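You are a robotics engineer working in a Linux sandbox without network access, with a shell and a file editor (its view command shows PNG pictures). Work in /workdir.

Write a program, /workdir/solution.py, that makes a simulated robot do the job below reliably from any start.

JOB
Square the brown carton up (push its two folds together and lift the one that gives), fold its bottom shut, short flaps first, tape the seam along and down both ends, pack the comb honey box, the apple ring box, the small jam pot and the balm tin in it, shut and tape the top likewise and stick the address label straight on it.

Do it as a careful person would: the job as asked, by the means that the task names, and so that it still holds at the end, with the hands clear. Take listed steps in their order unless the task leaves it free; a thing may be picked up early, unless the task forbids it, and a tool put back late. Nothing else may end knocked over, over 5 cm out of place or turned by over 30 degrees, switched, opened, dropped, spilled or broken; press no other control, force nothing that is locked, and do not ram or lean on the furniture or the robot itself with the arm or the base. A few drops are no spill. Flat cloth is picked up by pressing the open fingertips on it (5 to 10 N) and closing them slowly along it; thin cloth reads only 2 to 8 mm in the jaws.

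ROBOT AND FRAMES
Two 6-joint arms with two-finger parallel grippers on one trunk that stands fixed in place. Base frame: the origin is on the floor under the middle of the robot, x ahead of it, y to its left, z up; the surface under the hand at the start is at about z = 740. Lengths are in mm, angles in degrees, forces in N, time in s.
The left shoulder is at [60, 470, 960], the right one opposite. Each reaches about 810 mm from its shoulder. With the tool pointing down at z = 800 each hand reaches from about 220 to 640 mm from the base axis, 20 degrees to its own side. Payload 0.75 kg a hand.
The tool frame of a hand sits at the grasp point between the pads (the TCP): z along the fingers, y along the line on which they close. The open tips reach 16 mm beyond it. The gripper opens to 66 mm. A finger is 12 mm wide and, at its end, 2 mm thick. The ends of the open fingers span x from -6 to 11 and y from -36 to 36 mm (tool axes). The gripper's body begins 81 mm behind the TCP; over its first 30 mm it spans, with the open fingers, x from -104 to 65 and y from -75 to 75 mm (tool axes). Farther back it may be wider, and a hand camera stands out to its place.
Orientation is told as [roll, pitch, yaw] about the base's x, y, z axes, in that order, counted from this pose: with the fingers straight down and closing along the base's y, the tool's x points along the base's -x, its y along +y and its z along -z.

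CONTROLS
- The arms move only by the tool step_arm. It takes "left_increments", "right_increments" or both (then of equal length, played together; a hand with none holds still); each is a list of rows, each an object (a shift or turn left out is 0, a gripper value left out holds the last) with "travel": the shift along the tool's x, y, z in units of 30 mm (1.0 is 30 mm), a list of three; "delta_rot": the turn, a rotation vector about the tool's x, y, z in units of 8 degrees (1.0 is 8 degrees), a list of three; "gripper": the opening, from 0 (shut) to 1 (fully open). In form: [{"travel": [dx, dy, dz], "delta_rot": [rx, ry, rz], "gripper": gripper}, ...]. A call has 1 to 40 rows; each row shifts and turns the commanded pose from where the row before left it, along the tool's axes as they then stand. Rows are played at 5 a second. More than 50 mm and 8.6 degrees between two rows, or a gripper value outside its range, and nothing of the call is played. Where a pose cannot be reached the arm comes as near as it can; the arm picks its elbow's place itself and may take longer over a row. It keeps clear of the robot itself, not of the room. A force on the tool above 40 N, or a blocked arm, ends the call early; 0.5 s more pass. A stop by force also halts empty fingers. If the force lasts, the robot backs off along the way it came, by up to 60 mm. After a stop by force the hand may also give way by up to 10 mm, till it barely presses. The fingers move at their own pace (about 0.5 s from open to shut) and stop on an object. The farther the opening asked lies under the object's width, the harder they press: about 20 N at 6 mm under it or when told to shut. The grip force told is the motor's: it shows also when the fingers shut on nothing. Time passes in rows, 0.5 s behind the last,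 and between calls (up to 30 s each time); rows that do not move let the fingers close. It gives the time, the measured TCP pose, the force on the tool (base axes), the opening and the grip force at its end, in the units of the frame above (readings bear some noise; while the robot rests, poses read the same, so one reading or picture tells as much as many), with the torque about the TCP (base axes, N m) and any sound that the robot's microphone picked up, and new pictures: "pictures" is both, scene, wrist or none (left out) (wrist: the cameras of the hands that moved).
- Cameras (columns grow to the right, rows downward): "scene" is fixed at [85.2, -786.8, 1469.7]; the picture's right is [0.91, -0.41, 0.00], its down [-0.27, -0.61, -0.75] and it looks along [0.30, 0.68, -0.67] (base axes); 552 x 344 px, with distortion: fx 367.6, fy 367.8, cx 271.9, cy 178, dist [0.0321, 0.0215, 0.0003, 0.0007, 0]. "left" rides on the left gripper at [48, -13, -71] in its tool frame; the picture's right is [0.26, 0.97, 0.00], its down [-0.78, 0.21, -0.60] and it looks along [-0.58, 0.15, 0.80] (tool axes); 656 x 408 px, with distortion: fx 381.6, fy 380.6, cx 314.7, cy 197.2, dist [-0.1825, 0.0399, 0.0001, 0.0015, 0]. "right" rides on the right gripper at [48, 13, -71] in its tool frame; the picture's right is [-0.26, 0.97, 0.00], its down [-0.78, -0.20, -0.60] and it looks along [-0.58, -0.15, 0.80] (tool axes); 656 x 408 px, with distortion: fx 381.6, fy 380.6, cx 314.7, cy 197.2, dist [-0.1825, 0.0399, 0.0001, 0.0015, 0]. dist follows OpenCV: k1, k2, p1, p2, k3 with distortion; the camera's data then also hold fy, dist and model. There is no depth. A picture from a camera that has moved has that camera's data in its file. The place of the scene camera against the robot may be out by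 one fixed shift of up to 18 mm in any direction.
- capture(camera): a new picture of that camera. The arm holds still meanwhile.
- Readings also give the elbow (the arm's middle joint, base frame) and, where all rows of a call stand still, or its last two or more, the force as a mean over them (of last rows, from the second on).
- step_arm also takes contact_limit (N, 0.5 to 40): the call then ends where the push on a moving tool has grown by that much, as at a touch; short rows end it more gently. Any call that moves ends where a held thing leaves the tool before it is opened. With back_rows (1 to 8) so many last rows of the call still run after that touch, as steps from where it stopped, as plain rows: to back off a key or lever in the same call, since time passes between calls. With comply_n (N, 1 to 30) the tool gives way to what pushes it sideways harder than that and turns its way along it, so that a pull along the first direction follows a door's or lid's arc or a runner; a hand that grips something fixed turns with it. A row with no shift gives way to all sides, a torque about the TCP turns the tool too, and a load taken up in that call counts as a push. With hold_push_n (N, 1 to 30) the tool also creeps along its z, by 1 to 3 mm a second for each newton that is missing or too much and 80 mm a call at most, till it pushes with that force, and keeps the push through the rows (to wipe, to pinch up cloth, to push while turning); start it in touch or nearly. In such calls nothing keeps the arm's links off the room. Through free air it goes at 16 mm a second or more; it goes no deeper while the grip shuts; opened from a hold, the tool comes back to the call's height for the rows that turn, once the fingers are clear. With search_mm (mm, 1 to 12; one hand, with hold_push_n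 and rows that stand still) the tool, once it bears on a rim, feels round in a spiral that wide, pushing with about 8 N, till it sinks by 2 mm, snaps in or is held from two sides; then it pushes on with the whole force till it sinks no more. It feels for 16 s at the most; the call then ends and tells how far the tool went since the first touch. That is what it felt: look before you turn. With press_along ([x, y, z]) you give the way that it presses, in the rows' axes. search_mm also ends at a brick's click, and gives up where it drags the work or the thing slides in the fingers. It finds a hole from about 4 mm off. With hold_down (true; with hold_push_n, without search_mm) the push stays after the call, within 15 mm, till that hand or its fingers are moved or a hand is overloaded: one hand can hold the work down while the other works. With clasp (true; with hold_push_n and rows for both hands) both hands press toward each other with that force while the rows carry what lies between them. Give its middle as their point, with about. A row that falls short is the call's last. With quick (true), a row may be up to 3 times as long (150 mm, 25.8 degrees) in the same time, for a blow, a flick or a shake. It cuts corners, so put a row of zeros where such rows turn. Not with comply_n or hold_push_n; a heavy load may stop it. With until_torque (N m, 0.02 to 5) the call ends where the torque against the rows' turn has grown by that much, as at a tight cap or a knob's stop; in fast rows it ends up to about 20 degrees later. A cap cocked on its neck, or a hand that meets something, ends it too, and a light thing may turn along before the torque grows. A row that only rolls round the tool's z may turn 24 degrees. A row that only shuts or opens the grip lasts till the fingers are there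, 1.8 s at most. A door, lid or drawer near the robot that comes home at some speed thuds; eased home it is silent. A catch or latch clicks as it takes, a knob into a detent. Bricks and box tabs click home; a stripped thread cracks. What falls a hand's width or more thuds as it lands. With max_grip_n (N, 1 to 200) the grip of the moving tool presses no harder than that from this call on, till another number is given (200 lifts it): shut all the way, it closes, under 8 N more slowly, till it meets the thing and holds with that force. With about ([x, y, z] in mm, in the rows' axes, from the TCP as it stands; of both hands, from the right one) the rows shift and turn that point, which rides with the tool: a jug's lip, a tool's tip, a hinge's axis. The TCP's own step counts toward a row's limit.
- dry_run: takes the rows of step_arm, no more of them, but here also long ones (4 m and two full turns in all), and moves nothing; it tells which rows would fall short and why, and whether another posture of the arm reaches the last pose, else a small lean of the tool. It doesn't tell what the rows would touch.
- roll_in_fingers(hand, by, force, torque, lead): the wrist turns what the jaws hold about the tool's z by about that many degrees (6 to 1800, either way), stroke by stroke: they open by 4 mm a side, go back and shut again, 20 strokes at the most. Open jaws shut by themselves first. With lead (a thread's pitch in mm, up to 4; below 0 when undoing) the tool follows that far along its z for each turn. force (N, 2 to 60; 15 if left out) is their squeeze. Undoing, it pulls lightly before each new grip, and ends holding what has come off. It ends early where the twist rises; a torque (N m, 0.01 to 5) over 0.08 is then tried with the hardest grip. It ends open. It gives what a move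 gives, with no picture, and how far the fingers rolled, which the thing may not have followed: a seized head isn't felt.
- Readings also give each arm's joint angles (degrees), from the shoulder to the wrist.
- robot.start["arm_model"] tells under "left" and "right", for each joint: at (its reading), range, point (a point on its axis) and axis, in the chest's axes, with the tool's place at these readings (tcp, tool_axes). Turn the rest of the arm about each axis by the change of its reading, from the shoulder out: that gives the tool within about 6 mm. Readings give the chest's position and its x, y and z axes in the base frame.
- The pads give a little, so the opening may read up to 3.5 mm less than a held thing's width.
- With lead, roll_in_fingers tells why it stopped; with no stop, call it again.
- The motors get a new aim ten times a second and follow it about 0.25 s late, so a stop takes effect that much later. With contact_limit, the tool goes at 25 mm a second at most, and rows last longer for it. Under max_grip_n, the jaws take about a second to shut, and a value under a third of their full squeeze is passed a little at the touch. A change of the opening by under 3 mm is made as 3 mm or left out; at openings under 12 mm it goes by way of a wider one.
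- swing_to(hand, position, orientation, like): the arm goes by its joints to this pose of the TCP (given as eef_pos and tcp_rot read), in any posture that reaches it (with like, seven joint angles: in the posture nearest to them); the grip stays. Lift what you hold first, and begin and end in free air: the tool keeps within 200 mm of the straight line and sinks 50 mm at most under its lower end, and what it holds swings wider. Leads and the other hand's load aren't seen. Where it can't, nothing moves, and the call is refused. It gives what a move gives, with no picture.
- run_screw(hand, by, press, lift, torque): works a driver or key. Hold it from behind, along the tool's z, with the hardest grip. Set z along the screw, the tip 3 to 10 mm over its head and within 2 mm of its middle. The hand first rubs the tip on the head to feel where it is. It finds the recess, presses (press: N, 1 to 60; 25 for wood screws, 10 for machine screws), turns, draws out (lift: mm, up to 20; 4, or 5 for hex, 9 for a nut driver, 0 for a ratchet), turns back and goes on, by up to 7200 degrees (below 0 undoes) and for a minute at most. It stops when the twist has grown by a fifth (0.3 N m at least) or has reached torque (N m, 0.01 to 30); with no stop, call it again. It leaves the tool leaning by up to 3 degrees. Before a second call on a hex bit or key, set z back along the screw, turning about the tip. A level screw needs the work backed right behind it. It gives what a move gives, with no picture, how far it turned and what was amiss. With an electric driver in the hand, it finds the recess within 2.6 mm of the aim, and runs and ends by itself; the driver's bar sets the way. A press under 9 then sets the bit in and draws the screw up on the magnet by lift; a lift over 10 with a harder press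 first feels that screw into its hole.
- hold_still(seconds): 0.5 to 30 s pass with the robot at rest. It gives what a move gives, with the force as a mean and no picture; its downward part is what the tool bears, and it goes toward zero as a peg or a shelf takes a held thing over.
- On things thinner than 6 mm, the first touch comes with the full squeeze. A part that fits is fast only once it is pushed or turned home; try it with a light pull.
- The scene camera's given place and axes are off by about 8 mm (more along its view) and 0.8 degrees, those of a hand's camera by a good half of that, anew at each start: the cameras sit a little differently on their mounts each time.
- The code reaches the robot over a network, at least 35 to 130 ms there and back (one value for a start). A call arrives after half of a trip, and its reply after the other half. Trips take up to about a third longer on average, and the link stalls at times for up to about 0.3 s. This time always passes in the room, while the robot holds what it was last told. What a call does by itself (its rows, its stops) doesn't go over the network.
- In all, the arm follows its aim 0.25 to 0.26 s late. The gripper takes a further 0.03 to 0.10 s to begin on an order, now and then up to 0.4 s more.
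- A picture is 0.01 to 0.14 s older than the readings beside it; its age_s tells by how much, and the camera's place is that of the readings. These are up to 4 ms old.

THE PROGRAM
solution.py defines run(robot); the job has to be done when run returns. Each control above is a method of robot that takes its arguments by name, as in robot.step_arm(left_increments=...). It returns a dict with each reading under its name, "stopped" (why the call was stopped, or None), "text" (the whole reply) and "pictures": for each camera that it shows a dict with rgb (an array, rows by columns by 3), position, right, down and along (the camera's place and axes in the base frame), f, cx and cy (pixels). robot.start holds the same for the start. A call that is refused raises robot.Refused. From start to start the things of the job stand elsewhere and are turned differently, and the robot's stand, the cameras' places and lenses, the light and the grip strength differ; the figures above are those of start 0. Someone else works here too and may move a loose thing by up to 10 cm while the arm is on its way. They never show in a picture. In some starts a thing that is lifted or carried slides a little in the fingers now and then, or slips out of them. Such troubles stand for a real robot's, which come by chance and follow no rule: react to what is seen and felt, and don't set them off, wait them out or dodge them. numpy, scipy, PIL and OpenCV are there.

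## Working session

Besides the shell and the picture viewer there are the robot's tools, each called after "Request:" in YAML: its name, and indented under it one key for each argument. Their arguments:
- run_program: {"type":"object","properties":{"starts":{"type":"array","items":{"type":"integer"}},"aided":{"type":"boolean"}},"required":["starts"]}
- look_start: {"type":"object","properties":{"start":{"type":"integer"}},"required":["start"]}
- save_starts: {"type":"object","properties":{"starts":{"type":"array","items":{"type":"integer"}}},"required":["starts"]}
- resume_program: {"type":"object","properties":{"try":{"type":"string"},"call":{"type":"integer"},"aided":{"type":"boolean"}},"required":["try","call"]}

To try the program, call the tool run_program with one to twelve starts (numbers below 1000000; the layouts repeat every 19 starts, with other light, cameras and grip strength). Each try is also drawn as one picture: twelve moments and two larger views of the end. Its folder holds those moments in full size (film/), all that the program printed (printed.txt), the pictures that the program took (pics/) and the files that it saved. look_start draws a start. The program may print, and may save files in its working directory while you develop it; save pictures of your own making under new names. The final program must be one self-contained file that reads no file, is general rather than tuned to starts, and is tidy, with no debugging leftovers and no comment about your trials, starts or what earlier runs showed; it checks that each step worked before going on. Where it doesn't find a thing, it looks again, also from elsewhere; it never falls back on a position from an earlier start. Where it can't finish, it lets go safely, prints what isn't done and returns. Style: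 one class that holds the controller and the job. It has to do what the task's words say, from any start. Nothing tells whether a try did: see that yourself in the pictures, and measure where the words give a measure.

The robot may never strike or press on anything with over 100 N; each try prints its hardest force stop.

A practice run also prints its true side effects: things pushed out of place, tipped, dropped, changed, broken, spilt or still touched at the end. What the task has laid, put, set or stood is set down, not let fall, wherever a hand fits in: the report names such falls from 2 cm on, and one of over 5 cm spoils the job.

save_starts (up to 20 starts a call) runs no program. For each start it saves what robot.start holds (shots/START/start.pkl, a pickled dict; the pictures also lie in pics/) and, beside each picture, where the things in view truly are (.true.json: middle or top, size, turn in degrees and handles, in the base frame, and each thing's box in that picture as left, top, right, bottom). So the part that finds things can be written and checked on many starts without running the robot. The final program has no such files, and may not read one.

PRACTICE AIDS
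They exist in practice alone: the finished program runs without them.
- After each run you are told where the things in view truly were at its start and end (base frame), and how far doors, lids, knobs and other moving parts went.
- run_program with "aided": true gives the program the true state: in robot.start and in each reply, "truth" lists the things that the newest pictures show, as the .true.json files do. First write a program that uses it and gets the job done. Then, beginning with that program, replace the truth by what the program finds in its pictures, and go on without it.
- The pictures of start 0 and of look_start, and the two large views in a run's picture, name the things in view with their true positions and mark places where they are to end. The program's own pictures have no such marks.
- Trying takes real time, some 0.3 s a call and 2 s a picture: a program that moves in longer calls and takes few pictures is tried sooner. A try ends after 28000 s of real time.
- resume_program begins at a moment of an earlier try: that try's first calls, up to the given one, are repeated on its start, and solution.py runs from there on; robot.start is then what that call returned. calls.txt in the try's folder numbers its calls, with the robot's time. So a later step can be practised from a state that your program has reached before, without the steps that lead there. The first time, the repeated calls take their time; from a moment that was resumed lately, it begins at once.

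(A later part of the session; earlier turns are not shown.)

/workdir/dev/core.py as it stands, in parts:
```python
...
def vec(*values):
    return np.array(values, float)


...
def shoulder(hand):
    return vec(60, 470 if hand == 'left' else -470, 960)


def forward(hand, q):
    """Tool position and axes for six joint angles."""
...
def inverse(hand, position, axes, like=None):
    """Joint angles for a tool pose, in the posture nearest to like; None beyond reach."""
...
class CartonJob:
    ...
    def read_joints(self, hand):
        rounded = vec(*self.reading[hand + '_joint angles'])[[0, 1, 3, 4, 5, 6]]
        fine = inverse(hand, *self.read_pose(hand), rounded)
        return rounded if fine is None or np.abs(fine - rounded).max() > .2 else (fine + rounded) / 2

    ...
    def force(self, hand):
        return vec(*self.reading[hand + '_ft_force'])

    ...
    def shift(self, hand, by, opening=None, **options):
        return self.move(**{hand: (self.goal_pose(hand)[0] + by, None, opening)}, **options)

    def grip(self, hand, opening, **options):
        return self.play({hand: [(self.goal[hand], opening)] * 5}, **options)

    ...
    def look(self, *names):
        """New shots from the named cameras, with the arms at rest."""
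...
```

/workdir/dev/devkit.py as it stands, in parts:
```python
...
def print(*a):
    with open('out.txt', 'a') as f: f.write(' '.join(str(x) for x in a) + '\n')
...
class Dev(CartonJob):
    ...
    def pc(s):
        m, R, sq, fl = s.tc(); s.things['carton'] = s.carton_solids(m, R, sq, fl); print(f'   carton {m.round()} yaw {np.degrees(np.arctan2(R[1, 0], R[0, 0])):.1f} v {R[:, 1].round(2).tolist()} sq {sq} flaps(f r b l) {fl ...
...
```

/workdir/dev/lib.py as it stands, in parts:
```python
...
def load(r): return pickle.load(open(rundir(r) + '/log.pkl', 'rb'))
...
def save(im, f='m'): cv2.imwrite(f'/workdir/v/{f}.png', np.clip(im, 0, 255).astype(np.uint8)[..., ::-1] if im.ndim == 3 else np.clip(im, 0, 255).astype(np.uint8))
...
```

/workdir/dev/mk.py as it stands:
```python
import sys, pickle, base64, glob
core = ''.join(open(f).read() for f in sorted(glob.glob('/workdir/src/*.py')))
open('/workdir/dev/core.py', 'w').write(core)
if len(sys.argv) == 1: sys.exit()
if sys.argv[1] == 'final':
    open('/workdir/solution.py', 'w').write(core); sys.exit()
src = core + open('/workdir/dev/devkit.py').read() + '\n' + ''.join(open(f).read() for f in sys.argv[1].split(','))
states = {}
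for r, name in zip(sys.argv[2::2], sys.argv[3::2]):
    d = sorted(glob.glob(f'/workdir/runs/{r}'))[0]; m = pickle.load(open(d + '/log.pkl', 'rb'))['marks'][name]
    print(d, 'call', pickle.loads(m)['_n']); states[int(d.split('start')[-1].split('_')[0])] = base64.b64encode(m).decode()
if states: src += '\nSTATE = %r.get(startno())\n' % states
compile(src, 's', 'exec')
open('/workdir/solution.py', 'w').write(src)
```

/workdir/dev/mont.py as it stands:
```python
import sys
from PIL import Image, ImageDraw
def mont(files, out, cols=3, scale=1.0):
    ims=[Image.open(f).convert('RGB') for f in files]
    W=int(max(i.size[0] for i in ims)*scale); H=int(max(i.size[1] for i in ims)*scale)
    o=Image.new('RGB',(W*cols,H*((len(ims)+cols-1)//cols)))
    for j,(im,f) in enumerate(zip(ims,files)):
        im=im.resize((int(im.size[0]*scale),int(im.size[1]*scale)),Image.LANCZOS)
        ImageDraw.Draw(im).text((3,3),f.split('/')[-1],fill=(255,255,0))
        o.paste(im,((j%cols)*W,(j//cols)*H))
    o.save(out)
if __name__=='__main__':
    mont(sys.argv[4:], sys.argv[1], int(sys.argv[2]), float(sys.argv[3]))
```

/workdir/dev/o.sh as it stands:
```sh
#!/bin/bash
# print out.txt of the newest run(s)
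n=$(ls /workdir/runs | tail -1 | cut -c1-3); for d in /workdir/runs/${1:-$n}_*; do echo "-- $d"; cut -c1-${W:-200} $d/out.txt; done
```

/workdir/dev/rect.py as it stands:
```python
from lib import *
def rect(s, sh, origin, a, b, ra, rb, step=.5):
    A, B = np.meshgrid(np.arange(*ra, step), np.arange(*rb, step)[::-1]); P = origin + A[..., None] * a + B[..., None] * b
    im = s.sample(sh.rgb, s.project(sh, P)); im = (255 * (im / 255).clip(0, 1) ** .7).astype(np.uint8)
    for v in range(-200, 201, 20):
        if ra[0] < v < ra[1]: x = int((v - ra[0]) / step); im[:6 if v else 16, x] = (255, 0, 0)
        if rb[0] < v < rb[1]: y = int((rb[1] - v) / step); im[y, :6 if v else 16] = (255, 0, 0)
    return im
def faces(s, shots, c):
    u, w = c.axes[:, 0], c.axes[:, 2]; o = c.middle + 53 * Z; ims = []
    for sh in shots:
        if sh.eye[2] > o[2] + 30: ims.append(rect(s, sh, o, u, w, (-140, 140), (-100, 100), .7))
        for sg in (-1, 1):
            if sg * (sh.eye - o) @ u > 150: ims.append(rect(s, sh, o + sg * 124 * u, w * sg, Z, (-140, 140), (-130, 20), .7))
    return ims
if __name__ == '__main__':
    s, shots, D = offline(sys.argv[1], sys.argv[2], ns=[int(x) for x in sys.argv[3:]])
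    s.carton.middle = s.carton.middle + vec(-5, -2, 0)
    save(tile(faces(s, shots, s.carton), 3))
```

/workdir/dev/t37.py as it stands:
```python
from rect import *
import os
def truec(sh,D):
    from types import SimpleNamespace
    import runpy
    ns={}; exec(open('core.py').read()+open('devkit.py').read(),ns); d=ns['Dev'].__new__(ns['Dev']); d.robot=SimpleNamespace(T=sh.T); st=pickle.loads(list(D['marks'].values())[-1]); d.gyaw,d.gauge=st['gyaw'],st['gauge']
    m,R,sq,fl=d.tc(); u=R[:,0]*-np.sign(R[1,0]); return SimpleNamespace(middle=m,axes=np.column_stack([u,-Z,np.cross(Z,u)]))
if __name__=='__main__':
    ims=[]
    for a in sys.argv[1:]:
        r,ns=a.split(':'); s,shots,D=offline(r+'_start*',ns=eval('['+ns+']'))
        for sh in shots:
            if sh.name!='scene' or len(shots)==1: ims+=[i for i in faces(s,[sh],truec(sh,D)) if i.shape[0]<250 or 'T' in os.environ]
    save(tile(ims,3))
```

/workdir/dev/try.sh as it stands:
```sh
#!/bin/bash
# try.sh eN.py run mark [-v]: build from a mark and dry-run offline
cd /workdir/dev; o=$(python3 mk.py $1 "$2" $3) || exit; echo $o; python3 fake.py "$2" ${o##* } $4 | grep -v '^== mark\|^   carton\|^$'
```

```bash
cd /workdir/dev; cat > z.py <<'EOF'
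import pickle, numpy as np
from core import *
np.set_printoptions(precision=0, suppress=True, linewidth=200)
D=pickle.load(open('/workdir/runs/049_start18/log.pkl','rb'))
for l in D['log']:
    if 326<=l['n']<=335:
        r=l['rep']; print(l['n'], l['call'], l['kw'] if l['call']!='swing_to' else '', r['left_eef_pos'], r['left_joint angles'], r['left_ft_force'], r['right_eef_pos'], r.get('stopped'))
        if 'tracks' in l and 'left' in l['tracks']:
            for q in l['tracks']['left']: print('     ', q, forward('left', q+l['offset']['left'])[0])
        if l['n']==331: print(r['text'])
EOF
python3 z.py | cut -c1-330; sed -n 328,336p ../runs/049_start18/calls.txt | cut -c1-200
```

```text
326 step_arm {'pictures': 'none', 'right_increments': 12} [412.9, -102.1, 845.4] [45.9, 62.6, 0.0, 43.8, 58.2, 58.5, 149.4] [-4.7, 5.9, 13.8] [288.4, 27.8, 984.5] None
327 step_arm {'pictures': 'both', 'left_increments': 1} [412.9, -102.1, 845.4] [45.9, 62.6, 0.0, 43.8, 58.2, 58.5, 149.4] [-4.7, 6.1, 13.4] [288.4, 27.9, 984.4] None
      [ 46.  64.  45.  57.  58. 149.] [415. -97. 832.]
328 step_arm {'pictures': 'none', 'right_increments': 26} [412.9, -102.1, 845.4] [45.9, 62.6, 0.0, 43.7, 58.2, 58.5, 149.4] [-4.4, 6.3, 14.4] [330.9, -74.1, 1152.8] None
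329 step_arm {'pictures': 'none', 'right_increments': 9} [412.9, -102.1, 845.4] [45.9, 62.6, 0.0, 43.7, 58.2, 58.6, 149.4] [-4.2, 6.9, 14.4] [404.8, -251.3, 1175.9] None
330 step_arm {'pictures': 'none', 'left_increments': 6} [409.8, -95.0, 877.2] [46.1, 59.1, 0.0, 42.4, 51.8, 62.7, 157.5] [-1.3, 0.8, -9.4] [404.9, -251.7, 1175.7] None
      [ 46.  61.  45.  56.  59. 152.] [415. -97. 855.]
      [ 46.  59.  44.  54.  61. 154.] [415. -97. 878.]
      [ 46.  58.  43.  53.  62. 156.] [416. -98. 892.]
      [ 46.  58.  43.  53.  62. 157.] [416. -98. 899.]
      [ 46.  58.  43.  53.  62. 157.] [415. -97. 902.]
331 step_arm {'pictures': 'none', 'left_increments': 27} [403.0, -81.9, 854.6] [46.0, 58.9, 0.0, 45.6, 49.7, 63.5, 148.2] [-4.8, 4.8, -1.0] [404.2, -251.1, 1174.9] stopped in row 3 (left hand): the force on the tool passed its limit at 40 N (the readings are from after the stop); the commanded pose is now the measured one
clock: 815.7
left_eef_pos: [403.0, -81.9, 854.6]
left_tcp_rot: [41.6, 25.8, 130.6]
left_ft_force: [-4.8, 4.8, -1.0]
left_moment: [0.15, 0.09, -0.19]
left_grip_width: 0.0
left_grasp_force: 24.8
left_joint angles: [46.0, 58.9, 0.0, 45.6, 49.7, 63.5, 148.2]
left_elbow: [260.2, 263.0, 1064.0]
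right_eef_pos: [404.2, -251.1, 1174.9]
right_tcp_rot: [20.9, 54.6, -141.9]
right_ft_force: [0.0, -1.5, -3.4]
right_moment: [0.15, -0.16, 0.16]
right_grip_width: 22.0
right_grasp_force: 31.8
right_joint angles: [45.1, -19.4, 0.0, 105.6, -37.2, 47.5, -148.4]
right_elbow: [28.9, -500.9, 1263.1]
left joints allow a turn about the tool's z of: [320.0, -20.0]
chest position: [0.1, -0.1, 960.0]
chest axes: [[1.0, 0.0, -0.0001], [0.0, 1.0, 0.0], [0.0001, 0.0, 1.0]]
stops so far: 2, the hardest at 40 N
stopped in row 3 (left hand): the force on the tool passed its limit at 40 N (the readings are from after the stop); the commanded pose is now the measured one
332 swing_to  [404.4, -82.9, 856.9] [46.0, 58.9, 0.0, 45.2, 49.7, 63.4, 148.1] [2.2, -2.2, -1.0] [404.2, -251.1, 1174.7] None
333 swing_to  [404.4, -82.7, 856.8] [46.0, 58.9, 0.0, 45.2, 49.6, 63.5, 148.1] [-1.2, 0.4, -0.6] [403.8, -250.3, 1175.1] None
      [ 46.  55.  45.  51.  63. 151.] [413. -91. 912.]
      [ 46.  53.  47.  48.  64. 145.] [411. -83. 922.]
      [ 46.  50.  49.  46.  64. 138.] [408. -75. 933.]
      [ 46.  48.  50.  44.  65. 132.] [405. -67. 942.]
      [ 46.  45.  52.  42.  66. 126.] [403. -58. 952.]
      [ 46.  43.  54.  40.  67. 119.] [400. -48. 962.]
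      [ 46.  40.  56.  37.  67. 113.] [397. -39. 971.]
      [ 46.  38.  58.  35.  68. 107.] [394. -28. 980.]
      [ 46.  35.  60.  33.  69. 101.] [391. -18. 989.]
      [46. 33. 62. 31. 70. 94.] [387.  -6. 998.]
      [46. 30. 63. 28. 70. 88.] [ 384.    5. 1006.]
      [46. 28. 65. 26. 71. 82.] [ 381.   17. 1014.]
      [46. 25. 67. 24. 72. 76.] [ 378.   29. 1022.]
      [46. 23. 69. 22. 72. 69.] [ 374.   42. 1030.]
      [46. 20. 71. 19. 73. 63.] [ 371.   55. 1037.]
      [46. 18. 73. 17. 74. 57.] [ 367.   68. 1044.]
      [46. 15. 75. 15. 75. 51.] [ 363.   82. 1051.]
      [46. 13. 76. 13. 75. 44.] [ 359.   96. 1058.]
      [46. 10. 78. 10. 76. 38.] [ 356.  110. 1064.]
      [46.  8. 80.  8. 77. 32.] [ 352.  124. 1070.]
      [46.  5. 82.  6. 78. 25.] [ 348.  139. 1076.]
      [46.  3. 84.  4. 78. 19.] [ 344.  153. 1082.]
      [46.  0. 86.  2. 79. 13.] [ 340.  168. 1087.]
      [46. -2. 87. -1. 80.  7.] [ 336.  183. 1092.]
      [46. -4. 89. -2. 80.  3.] [ 333.  193. 1095.]
      [46. -4. 89. -3. 80.  1.] [ 332.  197. 1096.]
      [46. -5. 89. -3. 81.  0.] [ 331.  199. 1097.]
334 step_arm {'pictures': 'none', 'right_increments': 33} [404.2, -82.7, 857.1] [46.0, 58.9, 0.0, 45.2, 49.6, 63.6, 148.1] [-0.5, 0.8, -0.8] [343.0, -662.8, 852.7] None
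335 step_arm {'pictures': 'none', 'right_increments': 6} [404.2, -82.7, 857.1] [46.0, 58.9, 0.0, 45.2, 49.6, 63.6, 148.1] [-1.1, 0.1, -0.1] [342.3, -660.2, 786.7] None
328 810.4 s step_arm
329 812.8 s step_arm
330 814.6 s step_arm
331 815.7 s step_arm
332 816.5 s swing_to
333 817.3 s swing_to
334 824.5 s step_arm
335 826.3 s step_arm
336 827.5 s step_arm
```

```bash
cd /workdir/dev; python3 t37.py 049:344,346; cd ../runs/049_start18; python3 ../../dev/mont.py /workdir/v/a.png 3 0.8 c327_scene.jpg c327_left.jpg c342_scene.jpg c342_left.jpg c344_right.jpg c346_left.jpg
```

```text
(no output)
```

View /workdir/v/a.png

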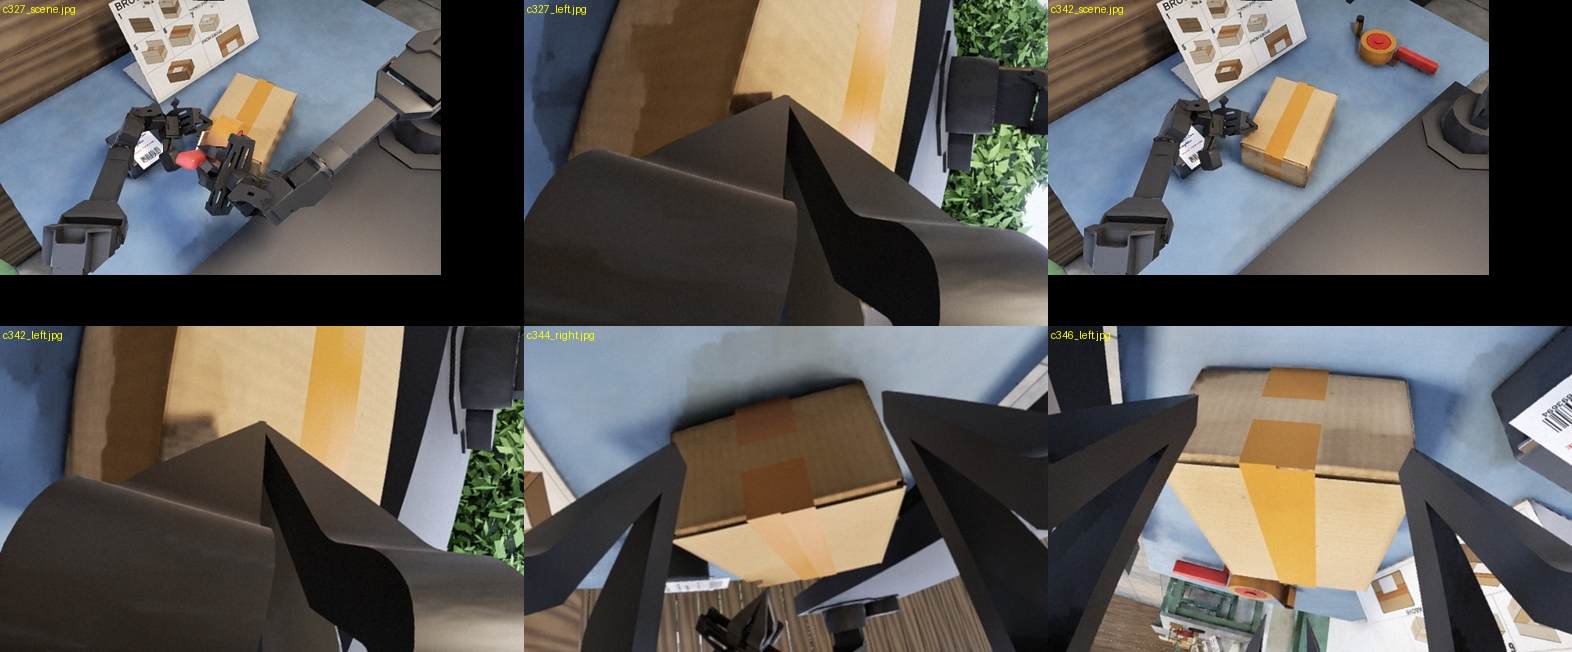

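```bash
cd /workdir/dev; cat mock.py | head -60; cat > z.py <<'EOF'
import pickle, numpy as np
from core import *
np.set_printoptions(precision=0, suppress=True, linewidth=200)
D=pickle.load(open('/workdir/runs/049_start18/log.pkl','rb'))
st=pickle.loads(D['marks']['end']); print(st['gauge'], st['gyaw'], st['things']['address label'], st['things']['label feeder'])
for l in D['log']:
    if l['n'] in (318,319,320,327,330,331):
        r=l['rep']; q=vec(*r['left_joint angles'])[[0,1,3,4,5,6]]+D['offset']['left']; p,R=forward('left',q)
        print(l['n'],p,r['left_ft_force'])
        for n,c in dict(cam=(65,0,-85),cam2=(65,-20,-70),cam3=(65,20,-110),box=(-104,0,-85),box2=(-104,0,-130),r1=(0,76,-80),r2=(0,-76,-80)).items(): print('    ',n,p+R@vec(*c))
EOF
python3 z.py
```

```text
from lib import *
import traceback
class Mock(CartonJob):
    """records joint tracks, no robot"""
    def __init__(s):
        s.load = {h: [] for h in HANDS}; s.stand = s.boxes([block((-300, 150), (-620, 620), (700, 805)), block((-160, -40), (-60, 60), (800, 1800))]); s.in_hand = GUN_GRIP
        s.offset = {h: np.zeros(6) for h in HANDS}; s.goal = {h: vec(*REST[h]) for h in HANDS}; s.reading = {h + '_grip_width': 66 for h in HANDS}; s.things = {}; s.rec = []; s.tag = ''; s.jump = True; s.rehearsal = None; s.goods = {}
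    def read_joints(s, h): return s.goal[h]
    def settle(s, *a, **k): pass
    def mark(s, n): pass
    def travel(s, h, p, R, opening=None, **k):
        if not s.jump: return super().travel(h, p, R, opening, **k)
        q = inverse(h, p, R)
        if joint_margin(q) < 0: raise RuntimeError(f'{h} cannot reach {p.round()}')
        return s.play({h: [(q, opening)]})
    def play(s, tracks, **k):
        if s.rehearsal: return s.rehearse_rows(tracks)
        line = next((f.lineno for f in traceback.extract_stack()[::-1] if f.name not in ('play', 'move', 'move_both', 'travel', 'shift', 'grip', 'move_joints')), 0)
        for step in zip(*tracks.values()):
            for h, (q, o) in zip(tracks, step):
                s.goal[h] = q
                if o is not None: s.reading[h + '_grip_width'] = o
            s.rec.append((line, dict(s.goal), {h: s.opening(h) for h in HANDS}, list(tracks), {h: list(s.load[h]) for h in HANDS}, dict(s.things)))
        return True
    def worst(s, every=2):
        W = {}; keep = s.load
        for line, Q, O, moved, load, things in s.rec[::every]:
            s.load = load; B = {h: s.arm_balls(h, Q[h], O[h]) for h in HANDS}; a, b = B.values()
            v = {'apart': (np.linalg.norm(a[:, None, :3] - b[None, :, :3], axis=2) - a[:, 3:] - b[:, 3]).min() - 20}
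            for h in moved:
                q = Q[h]; c = h[0]; v.update({c + 'lim': joint_margin(q) - 3, c + 'q3': q[2] - 22, c + 'q5': q[4] - 10, c + 'stand': s.gap(B[h], s.stand) - 38, c + 'table': (B[h][8:21, 2] - B[h][8:21, 3]).min() - TABLE - 5})
                for n, so in things.items():
                    if n != 'carton': v[c + n[:9]] = s.gap(B[h], s.boxes(so))
            for k, x in v.items():
                if k not in W or x < W[k][0]: W[k] = (x, line)
        s.load = keep; s.rec = []
        return ' '.join(f'{k}={x:.0f}@{l}' for k, (x, l) in sorted(W.items(), key=lambda i: i[1][0]) if x < 15)
    def attempt(s, f, *a):
        try: f(*a); return s.worst()
        except RuntimeError as e:
            s.rec = []; return 'FAIL ' + str(e) + ' @' + str([f.lineno for f in traceback.extract_tb(e.__traceback__)][1:3])
def standing(c, yaw, dz, flaps=0):
    s = Mock(); s.note_carton(vec(*c, dz - 51), turn(Z, yaw) @ turn(X, -90), 90, [[flaps] * 4, [0 if dz > 900 else 90] * 4]); return s
from lay import layouts
LAY = layouts()
def furnish(s, k, skip=()):
    for n, t in LAY[k].items():
        if n in ('comb honey box', 'apple ring box', 'small jam pot', 'balm tin', 'label feeder', 'red tape gun', 'address label', 'leaflet') and n not in skip:
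            h = vec(*t['size']) / 2 + .5; s.things[n] = [vec(*t['centre']) + block(*[(-a, a) for a in h]) @ turn(Z, t['yaw']).T]
            if n == 'leaflet': s.things[n] = [vec(*t['centre']) + block((-210, 210), (-20, 0), (-160, 165)) @ (turn(Z, t['yaw']) @ turn(X, -33)).T]
            if n == 'red tape gun': del s.things[n]; s.things['tape gun'] = [vec(*t['centre']) + b @ turn(Z, t['yaw']).T for b in (block((-17, 93), (-48, 63), (-29, 31)), block((93, 154), (-63, 5), (-29, 29)), block((-154, -17), (-30, -4), (-29, 20)))]
    return s
def why(s, h, p):
    q = inverse(h, *p[:2])
    if q is None: return 'far'
    b = s.arm_balls(h, q, p[2] if len(p) > 2 and p[2] is not None else 66)
    v = dict(lim=joint_margin(q) - 3, q3=q[2] - 22, q5=q[4] - 10, stand=s.gap(b, s.stand) - 38, table=(b[8:21, 2] - b[8:21, 3]).min() - TABLE - 5)
    for k, so in s.things.items():
        g = [s.gap(x[None], s.boxes(so)) for x in b]; v[f'{k[:9]}#{np.argmin(g)}'] = min(g)
    return ' '.join(f'{k}={x:.0f}' for k, x in sorted(v.items(), key=lambda i: i[1]) if x < 15)
[-4. -1.  0.] -0.2699387533772182 [array([[442.,  86., 814.],
       [442.,  86., 816.],
       [557.,  85., 814.],
       [557.,  85., 816.],
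       [442.,   9., 814.],
       [442.,   9., 816.],
       [557.,   8., 814.],
       [557.,   8., 816.]])] [array([[466., 108., 739.],
       [466., 108., 815.],
       [585., 107., 739.],
       [585., 107., 815.],
       [466., -13., 739.],
       [466., -13., 815.],
       [585., -14., 739.],
       [585., -14., 815.]])]
318 [417. -97. 885.] [-10.8, 11.8, 1.8]
     cam [486. -67. 960.]
     cam2 [495. -73. 938.]
     cam3 [480. -54. 989.]
     box [363.  25. 892.]
     box2 [375.  60. 918.]
     r1 [390. -59. 985.]
     r2 [485. -11. 877.]
319 [ 418. -101.  854.] [-5.3, 9.7, 15.3]
     cam [487. -67. 929.]
     cam2 [496. -73. 906.]
     cam3 [480. -53. 957.]
     box [363.  21. 855.]
     box2 [374.  57. 880.]
     r1 [390. -59. 952.]
     r2 [486. -15. 843.]
320 [ 418. -101.  853.] [-4.6, 9.0, 16.0]
     cam [487. -67. 928.]
     cam2 [496. -73. 905.]
     cam3 [480. -53. 956.]
     box [363.  21. 854.]
     box2 [374.  57. 879.]
     r1 [390. -59. 951.]
     r2 [486. -15. 842.]
327 [ 418. -102.  853.] [-4.7, 6.1, 13.4]
     cam [487. -69. 927.]
     cam2 [496. -75. 905.]
     cam3 [481. -54. 955.]
     box [364.  20. 854.]
     box2 [375.  56. 878.]
     r1 [390. -60. 951.]
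     r2 [487. -17. 842.]
330 [414. -96. 885.] [-1.3, 0.8, -9.4]
     cam [484. -68. 961.]
     cam2 [493. -73. 938.]
     cam3 [478. -55. 990.]
     box [361.  27. 895.]
     box2 [373.  61. 922.]
     r1 [388. -60. 986.]
     r2 [483. -10. 879.]
331 [407. -83. 862.] [-4.8, 4.8, -1.0]
     cam [472. -65. 945.]
     cam2 [482. -70. 923.]
     cam3 [465. -52. 974.]
     box [368.  45. 870.]
     box2 [381.  77. 899.]
     r1 [375. -46. 961.]
     r2 [486.  -6. 865.]
```

```bash
cd /workdir/runs/049_start18; python3 -c "
from PIL import Image
ims=[Image.open(f).crop((60,90,330,300)).resize((810,630),Image.LANCZOS) for f in ('c320_scene.jpg','c342_scene.jpg')]
o=Image.new('RGB',(1620,630)); [o.paste(i,(810*k,0)) for k,i in enumerate(ims)]; o.save('/workdir/v/a.png')"
```

```text
(no output)
```

View /workdir/v/a.png

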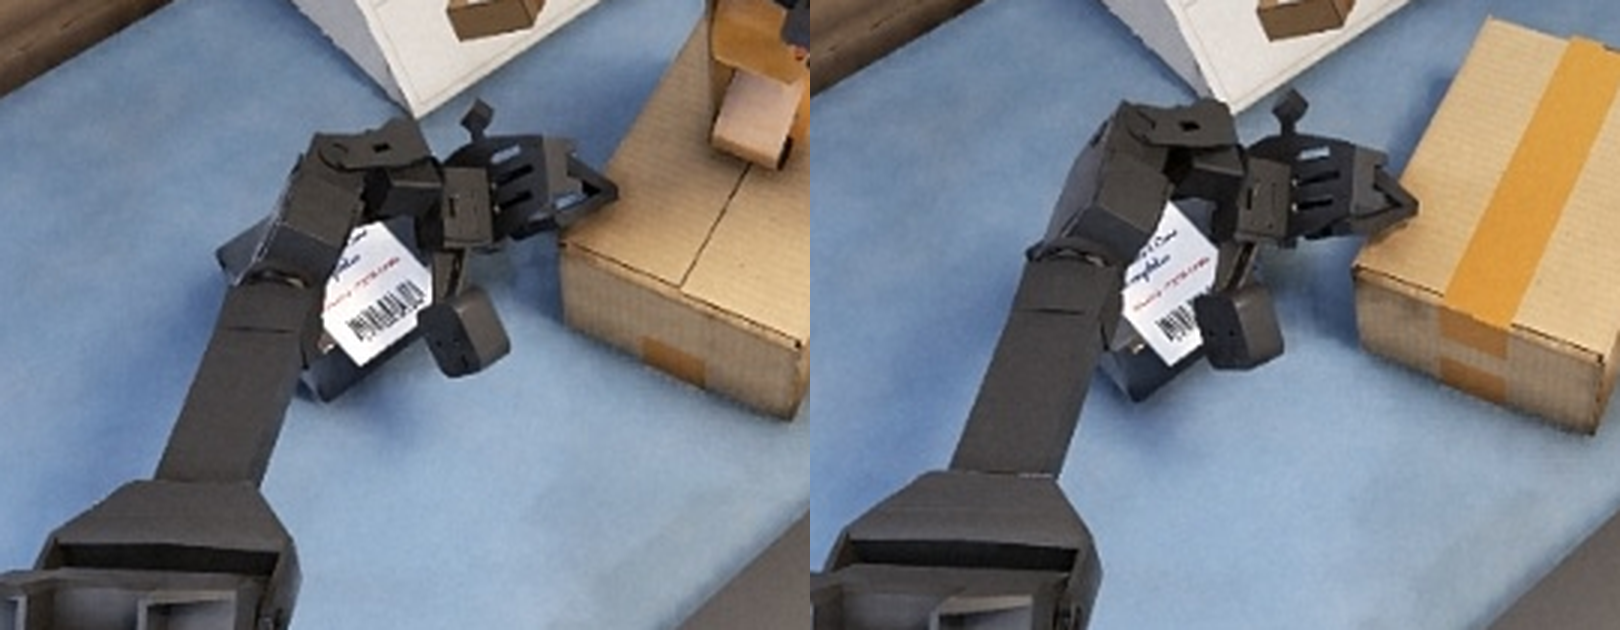

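```bash
cd /workdir/dev; cat > z.py <<'EOF'
import pickle, glob, numpy as np
from core import *
np.set_printoptions(precision=1, suppress=True, linewidth=200)
rows=[]
for f in sorted(glob.glob('/workdir/runs/0[1-4]*/log.pkl')):
    try: D=pickle.load(open(f,'rb'))
    except Exception as e: continue
    if not isinstance(D,dict) or 'log' not in D: continue
    for l in D['log']:
        if 'tracks' not in l: continue
        for h,tr in l['tracks'].items():
            if len(tr)<3 or l['call']!='step_arm': continue
            q=vec(*l['rep'][h+'_joint angles'])[[0,1,3,4,5,6]]; p,R=forward(h,q); reach=np.hypot(*(p-130*R[:,2]-shoulder(h))[:2])
            if tr[-1][1]<tr[-4 if len(tr)>3 else 0][1]-.3 and reach>540: rows.append((round(reach),f.split('/')[3],l['n'],h,q[1],q[2],round(q[1]-tr[-1][1],1),l['rep'][h+'_ft_force'][2],round(tr[0][1]-tr[-1][1],1),len(tr)))
for r in sorted(rows)[-45:]: print(*r)
EOF
python3 z.py
```

```text
540 037_start14 31 left 44.2 74.4 0.2 -3.6 6.2 9
543 038_start18 88 right 39.8 51.8 -0.2 -0.5 8.9 8
544 043_start18 161 left 42.8 56.9 -0.2 -4.7 4.0 7
545 044_start18 183 right 45.0 60.7 -0.2 -5.2 5.1 7
547 043_start18 167 left 46.1 58.8 0.2 -5.1 5.2 7
551 014_start43 20 left 38.5 66.8 0.3 -6.1 10.6 7
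552 019_start24 63 left 30.3 61.8 0.2 -5.2 0.7 4
555 037_start18 25 left 50.3 66.6 0.0 -3.8 6.1 9
558 016_start24 41 left 39.8 78.0 0.3 -4.2 9.6 9
558 019_start24 61 left 37.6 67.2 0.0 -2.2 -11.3 18
558 047_start18 291 left 47.1 77.4 -1.6 3.1 6.1 7
565 023_start24 56 left 34.4 52.2 0.2 0.7 6.7 5
568 047_start18 314 left 46.3 72.7 1.1 -9.9 3.2 4
568 048_start18 314 left 45.5 72.5 0.3 -5.3 3.2 4
568 049_start18 317 left 45.5 72.7 0.3 -5.3 3.2 4
570 041_start18 150 left 43.1 57.6 0.1 -0.7 10.0 7
575 041_start18 138 left 41.5 62.2 0.2 -4.8 0.7 4
580 045_start18 312 left 47.2 69.6 0.4 -5.1 3.1 4
582 018_start24 79 left 37.4 47.6 0.3 3.9 5.6 5
583 038_start18 82 left 39.9 65.4 0.6 -4.5 2.1 4
591 045_start18 275 left 42.5 66.0 0.4 -5.6 18.5 12
593 037_start18 45 left 38.5 56.7 0.2 -3.8 18.4 12
597 048_start18 323 left 52.6 54.3 1.3 -9.6 4.0 5
602 018_start24 89 left 48.8 46.6 -0.0 -0.7 -14.3 17
608 049_start18 330 left 59.1 42.4 1.5 -9.4 3.7 5
620 038_start18 93 left 57.6 39.7 0.0 -5.1 3.1 5
622 011_start100 33 left 60.5 15.1 6.3 0.3 6.8 9
```

```bash
cd /workdir/dev; cat > z.py <<'EOF'
import pickle, glob, numpy as np
from core import *
np.set_printoptions(precision=1, suppress=True, linewidth=200)
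for r,ns in (('038',range(91,98)),('048',range(321,327)),('049',list(range(327,334))+[343,344,345,346])):
    D=pickle.load(open(f'/workdir/runs/{r}_start18/log.pkl','rb'))
    for l in D['log']:
        if l['n'] in ns and 'tracks' in l and 'left' in l['tracks']:
            R=l['rep']; q=vec(*R['left_joint angles'])[[0,1,3,4,5,6]]; qc=inverse('left',*l['aim']['left'],q)
            print(r,l['n'],R['clock'],q,'cmd-q',qc-q,'F',R['left_ft_force'],R['left_moment'],len(l['tracks']['left']),l['tracks']['left'][0],l['tracks']['left'][-1])
EOF
python3 z.py; cat ../runs/049_start18/printed.txt | head -20; ls ../runs/049_start18/film
```

```text
038 91 247.8 [ 42.7  61.1  42.1  81.2  56.  -38.4] cmd-q [ 0.2  1.4  0.6 -1.3 -0.2 -0.6] F [1.1, 1.5, 15.1] [0.38, 0.06, -0.22] 1 [ 42.7  62.7  42.9  79.5  55.9 -38.7] [ 42.7  62.7  42.9  79.5  55.9 -38.7]
038 93 255.6 [ 42.8  57.6  39.7  73.7  57.8 -28.7] cmd-q [ 0.1 -3.  -1.2 -0.   0.   0.4] F [0.3, -1.1, -5.1] [-0.05, -0.07, 0.28] 5 [ 42.7  60.7  42.4  77.8  56.3 -35.7] [ 42.7  57.6  39.5  73.9  57.5 -28.6]
038 94 256.4 [ 42.8  57.5  39.7  73.7  57.8 -28.7] cmd-q [ 0.1 -2.9 -1.2 -0.   0.   0.4] F [0.6, -1.2, -5.0] [-0.11, -0.06, 0.31] 1 [ 42.7  57.6  39.5  73.9  57.5 -28.6] [ 42.7  57.6  39.5  73.9  57.5 -28.6]
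038 95 259.8 [45.4 -4.7 89.6 -2.9 80.5  0.2] cmd-q [ 0.4 -1.7 -0.4 -0.2  0.4  0.5] F [7.1, -6.1, 3.2] [-0.25, -0.15, -0.05] 14 [ 40.8  52.9  41.4  72.6  60.1 -26.2] [45.6 -4.6 89.3 -3.  80.5  0.4]
048 321 791.8 [ 47.4  56.2  56.   62.2  46.  -29.9] cmd-q [-0.   1.3  0.  -0.9 -0.2 -0.7] F [-2.5, 3.7, 14.6] [-0.08, 0.2, -0.24] 1 [ 47.5  57.7  56.2  60.9  46.  -30.4] [ 47.5  57.7  56.2  60.9  46.  -30.4]
048 323 799.8 [ 47.6  52.6  54.3  54.   50.2 -20.8] cmd-q [-0.2 -4.2 -0.5  0.4  0.   0.1] F [2.3, -4.7, -9.6] [-0.08, -0.12, 0.18] 5 [ 47.5  55.3  56.2  58.9  47.1 -27.4] [ 47.5  51.3  54.8  54.6  49.9 -21. ]
048 326 802.5 [ 47.3  51.4  57.6  48.8  52.6 -18.4] cmd-q [-0.  -1.5 -0.2  0.1 -0.2 -0.1] F [-5.3, 5.0, -0.1] [-0.09, -0.13, 0.21] 12 [ 47.4  45.7  58.2  48.8  52.9 -18.9] [45.6 -4.6 89.3 -3.  80.5  0.4]
049 327 804.6 [ 45.9  62.6  43.8  58.2  58.5 149.4] cmd-q [ 0.3  0.8  0.6 -1.  -0.5 -0.2] F [-4.7, 6.1, 13.4] [-0.14, 0.13, -0.09] 1 [ 46.   63.6  44.7  56.8  58.1 149.5] [ 46.   63.6  44.7  56.8  58.1 149.5]
049 330 814.6 [ 46.1  59.1  42.4  51.8  62.7 157.5] cmd-q [ 0.1 -4.5 -0.4  1.  -0.1 -0.2] F [-1.3, 0.8, -9.4] [0.2, -0.19, 0.22] 5 [ 46.   61.3  44.7  55.6  59.3 151.8] [ 46.   57.6  43.   53.   62.3 157.1]
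049 333 817.3 [ 46.   58.9  45.2  49.6  63.5 148.1] cmd-q [ 0.  -1.6 -0.2  0.1  0.2  0.1] F [-1.2, 0.4, -0.6] [-0.17, -0.1, 0.21] 27 [ 46.   55.1  44.8  50.7  63.  150.8] [45.6 -4.6 89.3 -3.  80.5  0.4]
049 345 851.0 [ 56.9  27.   83.5  10.5  54.1 -31.4] cmd-q [ 0.1 -2.6 -0.2  0.1 -0.2 -0.1] F [7.1, -10.8, -0.7] [0.22, 0.24, -0.05] 29 [ 46.4  57.7  47.   48.2  63.2 141.6] [ 56.9  26.8  83.5  10.8  54.1 -31.3]
049 346 851.8 [ 57.   26.9  83.5  10.5  54.1 -31.4] cmd-q [ 0.  -2.5 -0.2  0.1 -0.2 -0.1] F [6.1, -10.5, -0.3] [0.12, 0.21, -0.02] 1 [ 56.9  26.8  83.5  10.8  54.1 -31.3] [ 56.9  26.8  83.5  10.8  54.1 -31.3]
00_680s.png
01_719s.png
02_732s.png
03_758s.png
04_763s.png
05_766s.png
06_787s.png
07_798s.png
08_801s.png
09_805s.png
10_840s.png
11_852s.png
```

```bash
cd /workdir/dev; cat > e29.py <<'EOF'
def jr(s, tag=''):
    q = s.read_joints('left'); print('   ', tag, s.reading['clock'], q, 'cmd-q', inverse('left', *s.aim['left'], q) - q, s.force('left'), s.reading['left_moment'])
def exp(s):
    s.show = ''; s.quiet = False; jr(s); s.look('left', 'right', 'scene'); s.pc(); jr(s)
    for i in range(4):
        s.shift('left', 10 * Z, speed=20); jr(s)
    s.look('left', 'right', 'scene'); s.pc()
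    s.reading.update(s.robot.hold_still(seconds=10)); jr(s)
    s.shift('left', 20 * Z, speed=20); jr(s)
    s.grip('left', 40); jr(s)
    s.shift('left', 20 * Z, speed=20); jr(s); s.look('left', 'scene'); s.pc()
EOF
./try.sh e29.py 049_start18 end_tape | tail -3
```

```text
     823.9000000000001 [ 46.2  53.7  35.9  49.1  67.9 165.6] cmd-q [ 0.  -1.6 -0.5  0.1  0.1  0. ] [-1.3  0.8 -9.4] [0.2, -0.19, 0.22]
     825.4000000000001 [ 46.2  53.7  35.9  49.1  67.9 165.6] cmd-q [ 0.  -1.6 -0.5  0.1  0.1  0. ] [-1.3  0.8 -9.4] [0.2, -0.19, 0.22]
     827.3000000000001 [ 46.2  54.3  32.   47.9  70.3 168.8] cmd-q [-0.  -1.6 -0.5  0.1  0.1 -0. ] [-1.3  0.8 -9.4] [0.2, -0.19, 0.22]
```

Request:
resume_program:
  try: "049_start18"
  call: 330
  aided: true

```text
start 18: the program ran to its end; ended at 840 s after 11 calls; force stops 0; side effects: parcel front top is still touched; parcel gun is still touched; picture: runs/050_start18/film.png
truly, at the start (base frame, mm): brown carton middle [358.0, -195.0, 742.0], turned -90.0 degrees; comb honey box middle [299.0, 5.0, 755.0], turned -4.0 degrees; brown carton inside top [313.0, -195.0, 828.0], turned -90.0 degrees; apple ring box middle [407.0, 37.0, 758.0], turned -71.0 degrees; small jam pot middle [415.0, 214.0, 759.0], turned 76.0 degrees; balm tin middle [308.0, 152.0, 753.0], turned 162.0 degrees; address label middle [503.0, 50.0, 815.0], turned -90.0 degrees; label feeder middle [529.0, 50.0, 777.0], turned -90.0 degrees; brown carton left wall middle [358.0, -160.0, 749.0], turned to 2.0 degrees (shut 90.0, open 0.0); brown carton back wall middle [358.0, -365.0, 752.0], turned to 178.0 degrees (shut 90.0, open 0.0); brown carton left bottom flap middle [268.0, -160.0, 749.0], turned to 0.0 degrees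 (shut 90.0, open 0.0); brown carton front bottom flap middle [264.0, -195.0, 742.0], turned to 0.0 degrees (shut 90.0, open 0.0); brown carton back bottom flap middle [264.0, -365.0, 752.0], turned to 0.0 degrees (shut 90.0, open 0.0); brown carton left top flap middle [448.0, -160.0, 749.0], turned to 0.0 degrees (shut 90.0, open 0.0); brown carton front top flap middle [452.0, -195.0, 742.0], turned to 0.0 degrees (shut 90.0, open 0.0); brown carton back top flap middle [452.0, -365.0, 752.0], turned to 0.0 degrees (shut 90.0, open 0.0)
truly, at the end (base frame, mm): brown carton middle [480.0, -152.0, 868.0], turned -69.0 degrees; address label middle [503.0, 50.0, 815.0], turned -90.0 degrees; brown carton left top flap middle [362.0, -112.0, 899.0], turned to 89.8 degrees (shut 90.0, open 0.0); red tape gun middle [414.0, -288.0, 1122.0], turned -61.0 degrees; brown carton front top flap middle [431.0, -172.0, 909.0], turned to 90.1 degrees (shut 90.0, open 0.0); brown carton left wall middle [355.0, -67.0, 854.0], turned to 91.0 degrees (shut 90.0, open 0.0); brown carton back top flap middle [350.0, -199.0, 892.0], turned to 90.1 degrees (shut 90.0, open 0.0); brown carton right top flap middle [420.0, -258.0, 895.0], turned to 89.8 degrees (shut 90.0, open 0.0); brown carton back wall middle [319.0, -210.0, 834.0], turned to 89.0 degrees (shut 90.0, open 0.0); brown carton right wall middle [443.0, -294.0, 848.0], turned to 91.0 degrees (shut 90.0, open 0.0); label feeder middle [529.0, 50.0, 777.0], turned -90.0 degrees; leaflet middle [737.0, -300.0, 873.0], turned -90.0 degrees
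truly, parts that move: brown carton left wall turns from 90 (shut) to 0 (open) degrees: 2 at the start, 2 to 91 on the way, 91 at the end; brown carton back wall turns from 90 (shut) to 0 (open) degrees: 178 at the start, 89 to 178 on the way, 89 at the end; brown carton left bottom flap turns from 90 (shut) to 0 (open) degrees: 0 at the start, 0 to 0 on the way, 0 at the end; brown carton front bottom flap turns from 90 (shut) to 0 (open) degrees: 0 at the start, 0 to 0 on the way, 0 at the end; brown carton back bottom flap turns from 90 (shut) to 0 (open) degrees: 0 at the start, 0 to 0 on the way, 0 at the end; brown carton left top flap turns from 90 (shut) to 0 (open) degrees: 0 at the start, 0 to 90 on the way, 89.8 at the end; brown carton front top flap turns from 90 (shut) to 0 (open) degrees: 0 at the start, 0 to 90.3 on the way, 90.1 at the end; brown carton back top flap turns from 90 (shut) to 0 (open) degrees: 0 at the start, 0 to 90.3 on the way, 90.1 at the end
```

```bash
cd /workdir/dev; ./o.sh
```

```text
-- /workdir/runs/050_start18
     814.6 [ 46.1  59.1  42.4  51.8  62.7 157.5] cmd-q [ 0.1 -4.4 -0.4  1.  -0.1 -0.2] [-0.9  1.  -9.1] [0.21, -0.21, 0.23]
#331 815s L[414 -96 886] e[-1 2 -16] F[0 0 -10] g0 R[404 -259 1170] e[0 0 2] F[5 6 0] g22
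   carton [ 383. -192.  811.] yaw -68.9 v [-0.2, -0.07, 0.98] sq 91.0 flaps(f r b l) [[90, 90, 90, 90], [90, 90, 90, 90]]
     815.4 [ 46.1  59.1  42.2  51.7  62.8 157.6] cmd-q [ 0.1 -4.5 -0.2  1.1 -0.2 -0.3] [-0.5  0.  -9.7] [0.23, -0.25, 0.22]
#332 817s L[414 -96 889] e[-2 2 -22] F[3 -4 -12] g0
     817.0 [ 46.1  59.   41.6  51.2  63.5 158.7] cmd-q [ 0.  -5.  -0.3  1.  -0.1 -0.1] [  3.1  -3.6 -11.7] [0.19, -0.22, 0.22]
#333 819s L[414 -96 895] e[-2 2 -26] F[14 -14 -12] g0
     818.6 [ 46.1  59.   40.5  50.6  64.5 160. ] cmd-q [ 0.1 -5.5 -0.1  1.  -0.3 -0.1] [ 13.8 -14.1 -11.5] [0.27, -0.13, 0.13]
#334 820s L[413 -95 900] e[-3 2 -32] F[5 -6 -13] g0
     820.2 [ 46.1  58.9  39.6  50.1  65.4 161.1] cmd-q [ 0.  -5.9 -0.2  0.9 -0.4  0.1] [  4.8  -6.4 -12.8] [0.19, -0.22, 0.24]
#335 822s L[414 -96 905] e[-2 1 -37] F[8 -8 -13] g0
     821.8 [ 46.2  58.9  38.5  49.5  66.  162.8] cmd-q [-0.  -6.3 -0.2  0.9 -0.  -0.2] [  8.   -7.9 -12.9] [0.15, -0.19, 0.23]
#336 822s L[414 -96 906] e[-2 1 -36] F[7 -9 -12] g0 R[404 -259 1170] e[0 -1 2] F[4 4 -2] g22
   carton [ 383. -191.  829.] yaw -68.9 v [-0.2, -0.09, 0.98] sq 91.0 flaps(f r b l) [[90, 90, 90, 90], [90, 90, 90, 90]]
     833.2 [ 46.2  58.4  38.1  49.4  66.2 162.9] cmd-q [-0.  -5.8  0.2  1.  -0.2 -0.3] [  8.   -9.4 -11.4] [0.24, -0.22, 0.16]
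#338 835s L[414 -97 928] e[-2 0 -34] F[8 -9 -12] g0
     835.2 [ 46.2  58.3  35.4  48.4  68.3 165.8] cmd-q [-0.  -6.2 -0.   0.9 -0.3 -0.2] [  7.6  -8.6 -12.1] [0.2, -0.19, 0.18]
#339 837s L[414 -97 928] e[-2 1 -33] F[22 -22 -9] g41
     837.0 [ 46.2  58.2  35.4  48.3  68.4 165.7] cmd-q [-0.  -6.1 -0.   0.9 -0.4 -0.1] [ 22.1 -22.   -9. ] [0.4, -0.04, -0.02]
#340 839s L[414 -96 940] e[-1 1 -41] F[8 -9 -12] g41
     838.9 [ 46.2  58.2  32.9  47.   70.1 168.5] cmd-q [-0.  -5.5 -1.4  1.   0.3  0.3] [  7.7  -8.8 -12. ] [0.15, -0.2, 0.18]
#341 840s L[415 -96 941] e[-1 1 -40] F[7 -8 -12] g41
   carton [ 395. -183.  851.] yaw -69.1 v [-0.17, -0.09, 0.98] sq 91.0 flaps(f r b l) [[90, 90, 90, 90], [90, 90, 90, 90]]
```

```bash
cd /workdir/runs/050_start18; python3 -c "
from PIL import Image
ims=[Image.open(f).crop((130,90,330,250)).resize((800,640),Image.LANCZOS) for f in ('c331_scene.jpg','c341_scene.jpg')]+[Image.open(f) for f in ('c331_left.jpg','c341_left.jpg')]
o=Image.new('RGB',(1600,1050)); [o.paste(i,(800*(k%2),640*(k//2))) for k,i in enumerate(ims)]; o.save('/workdir/v/a.png')"
```

```text
(no output)
```

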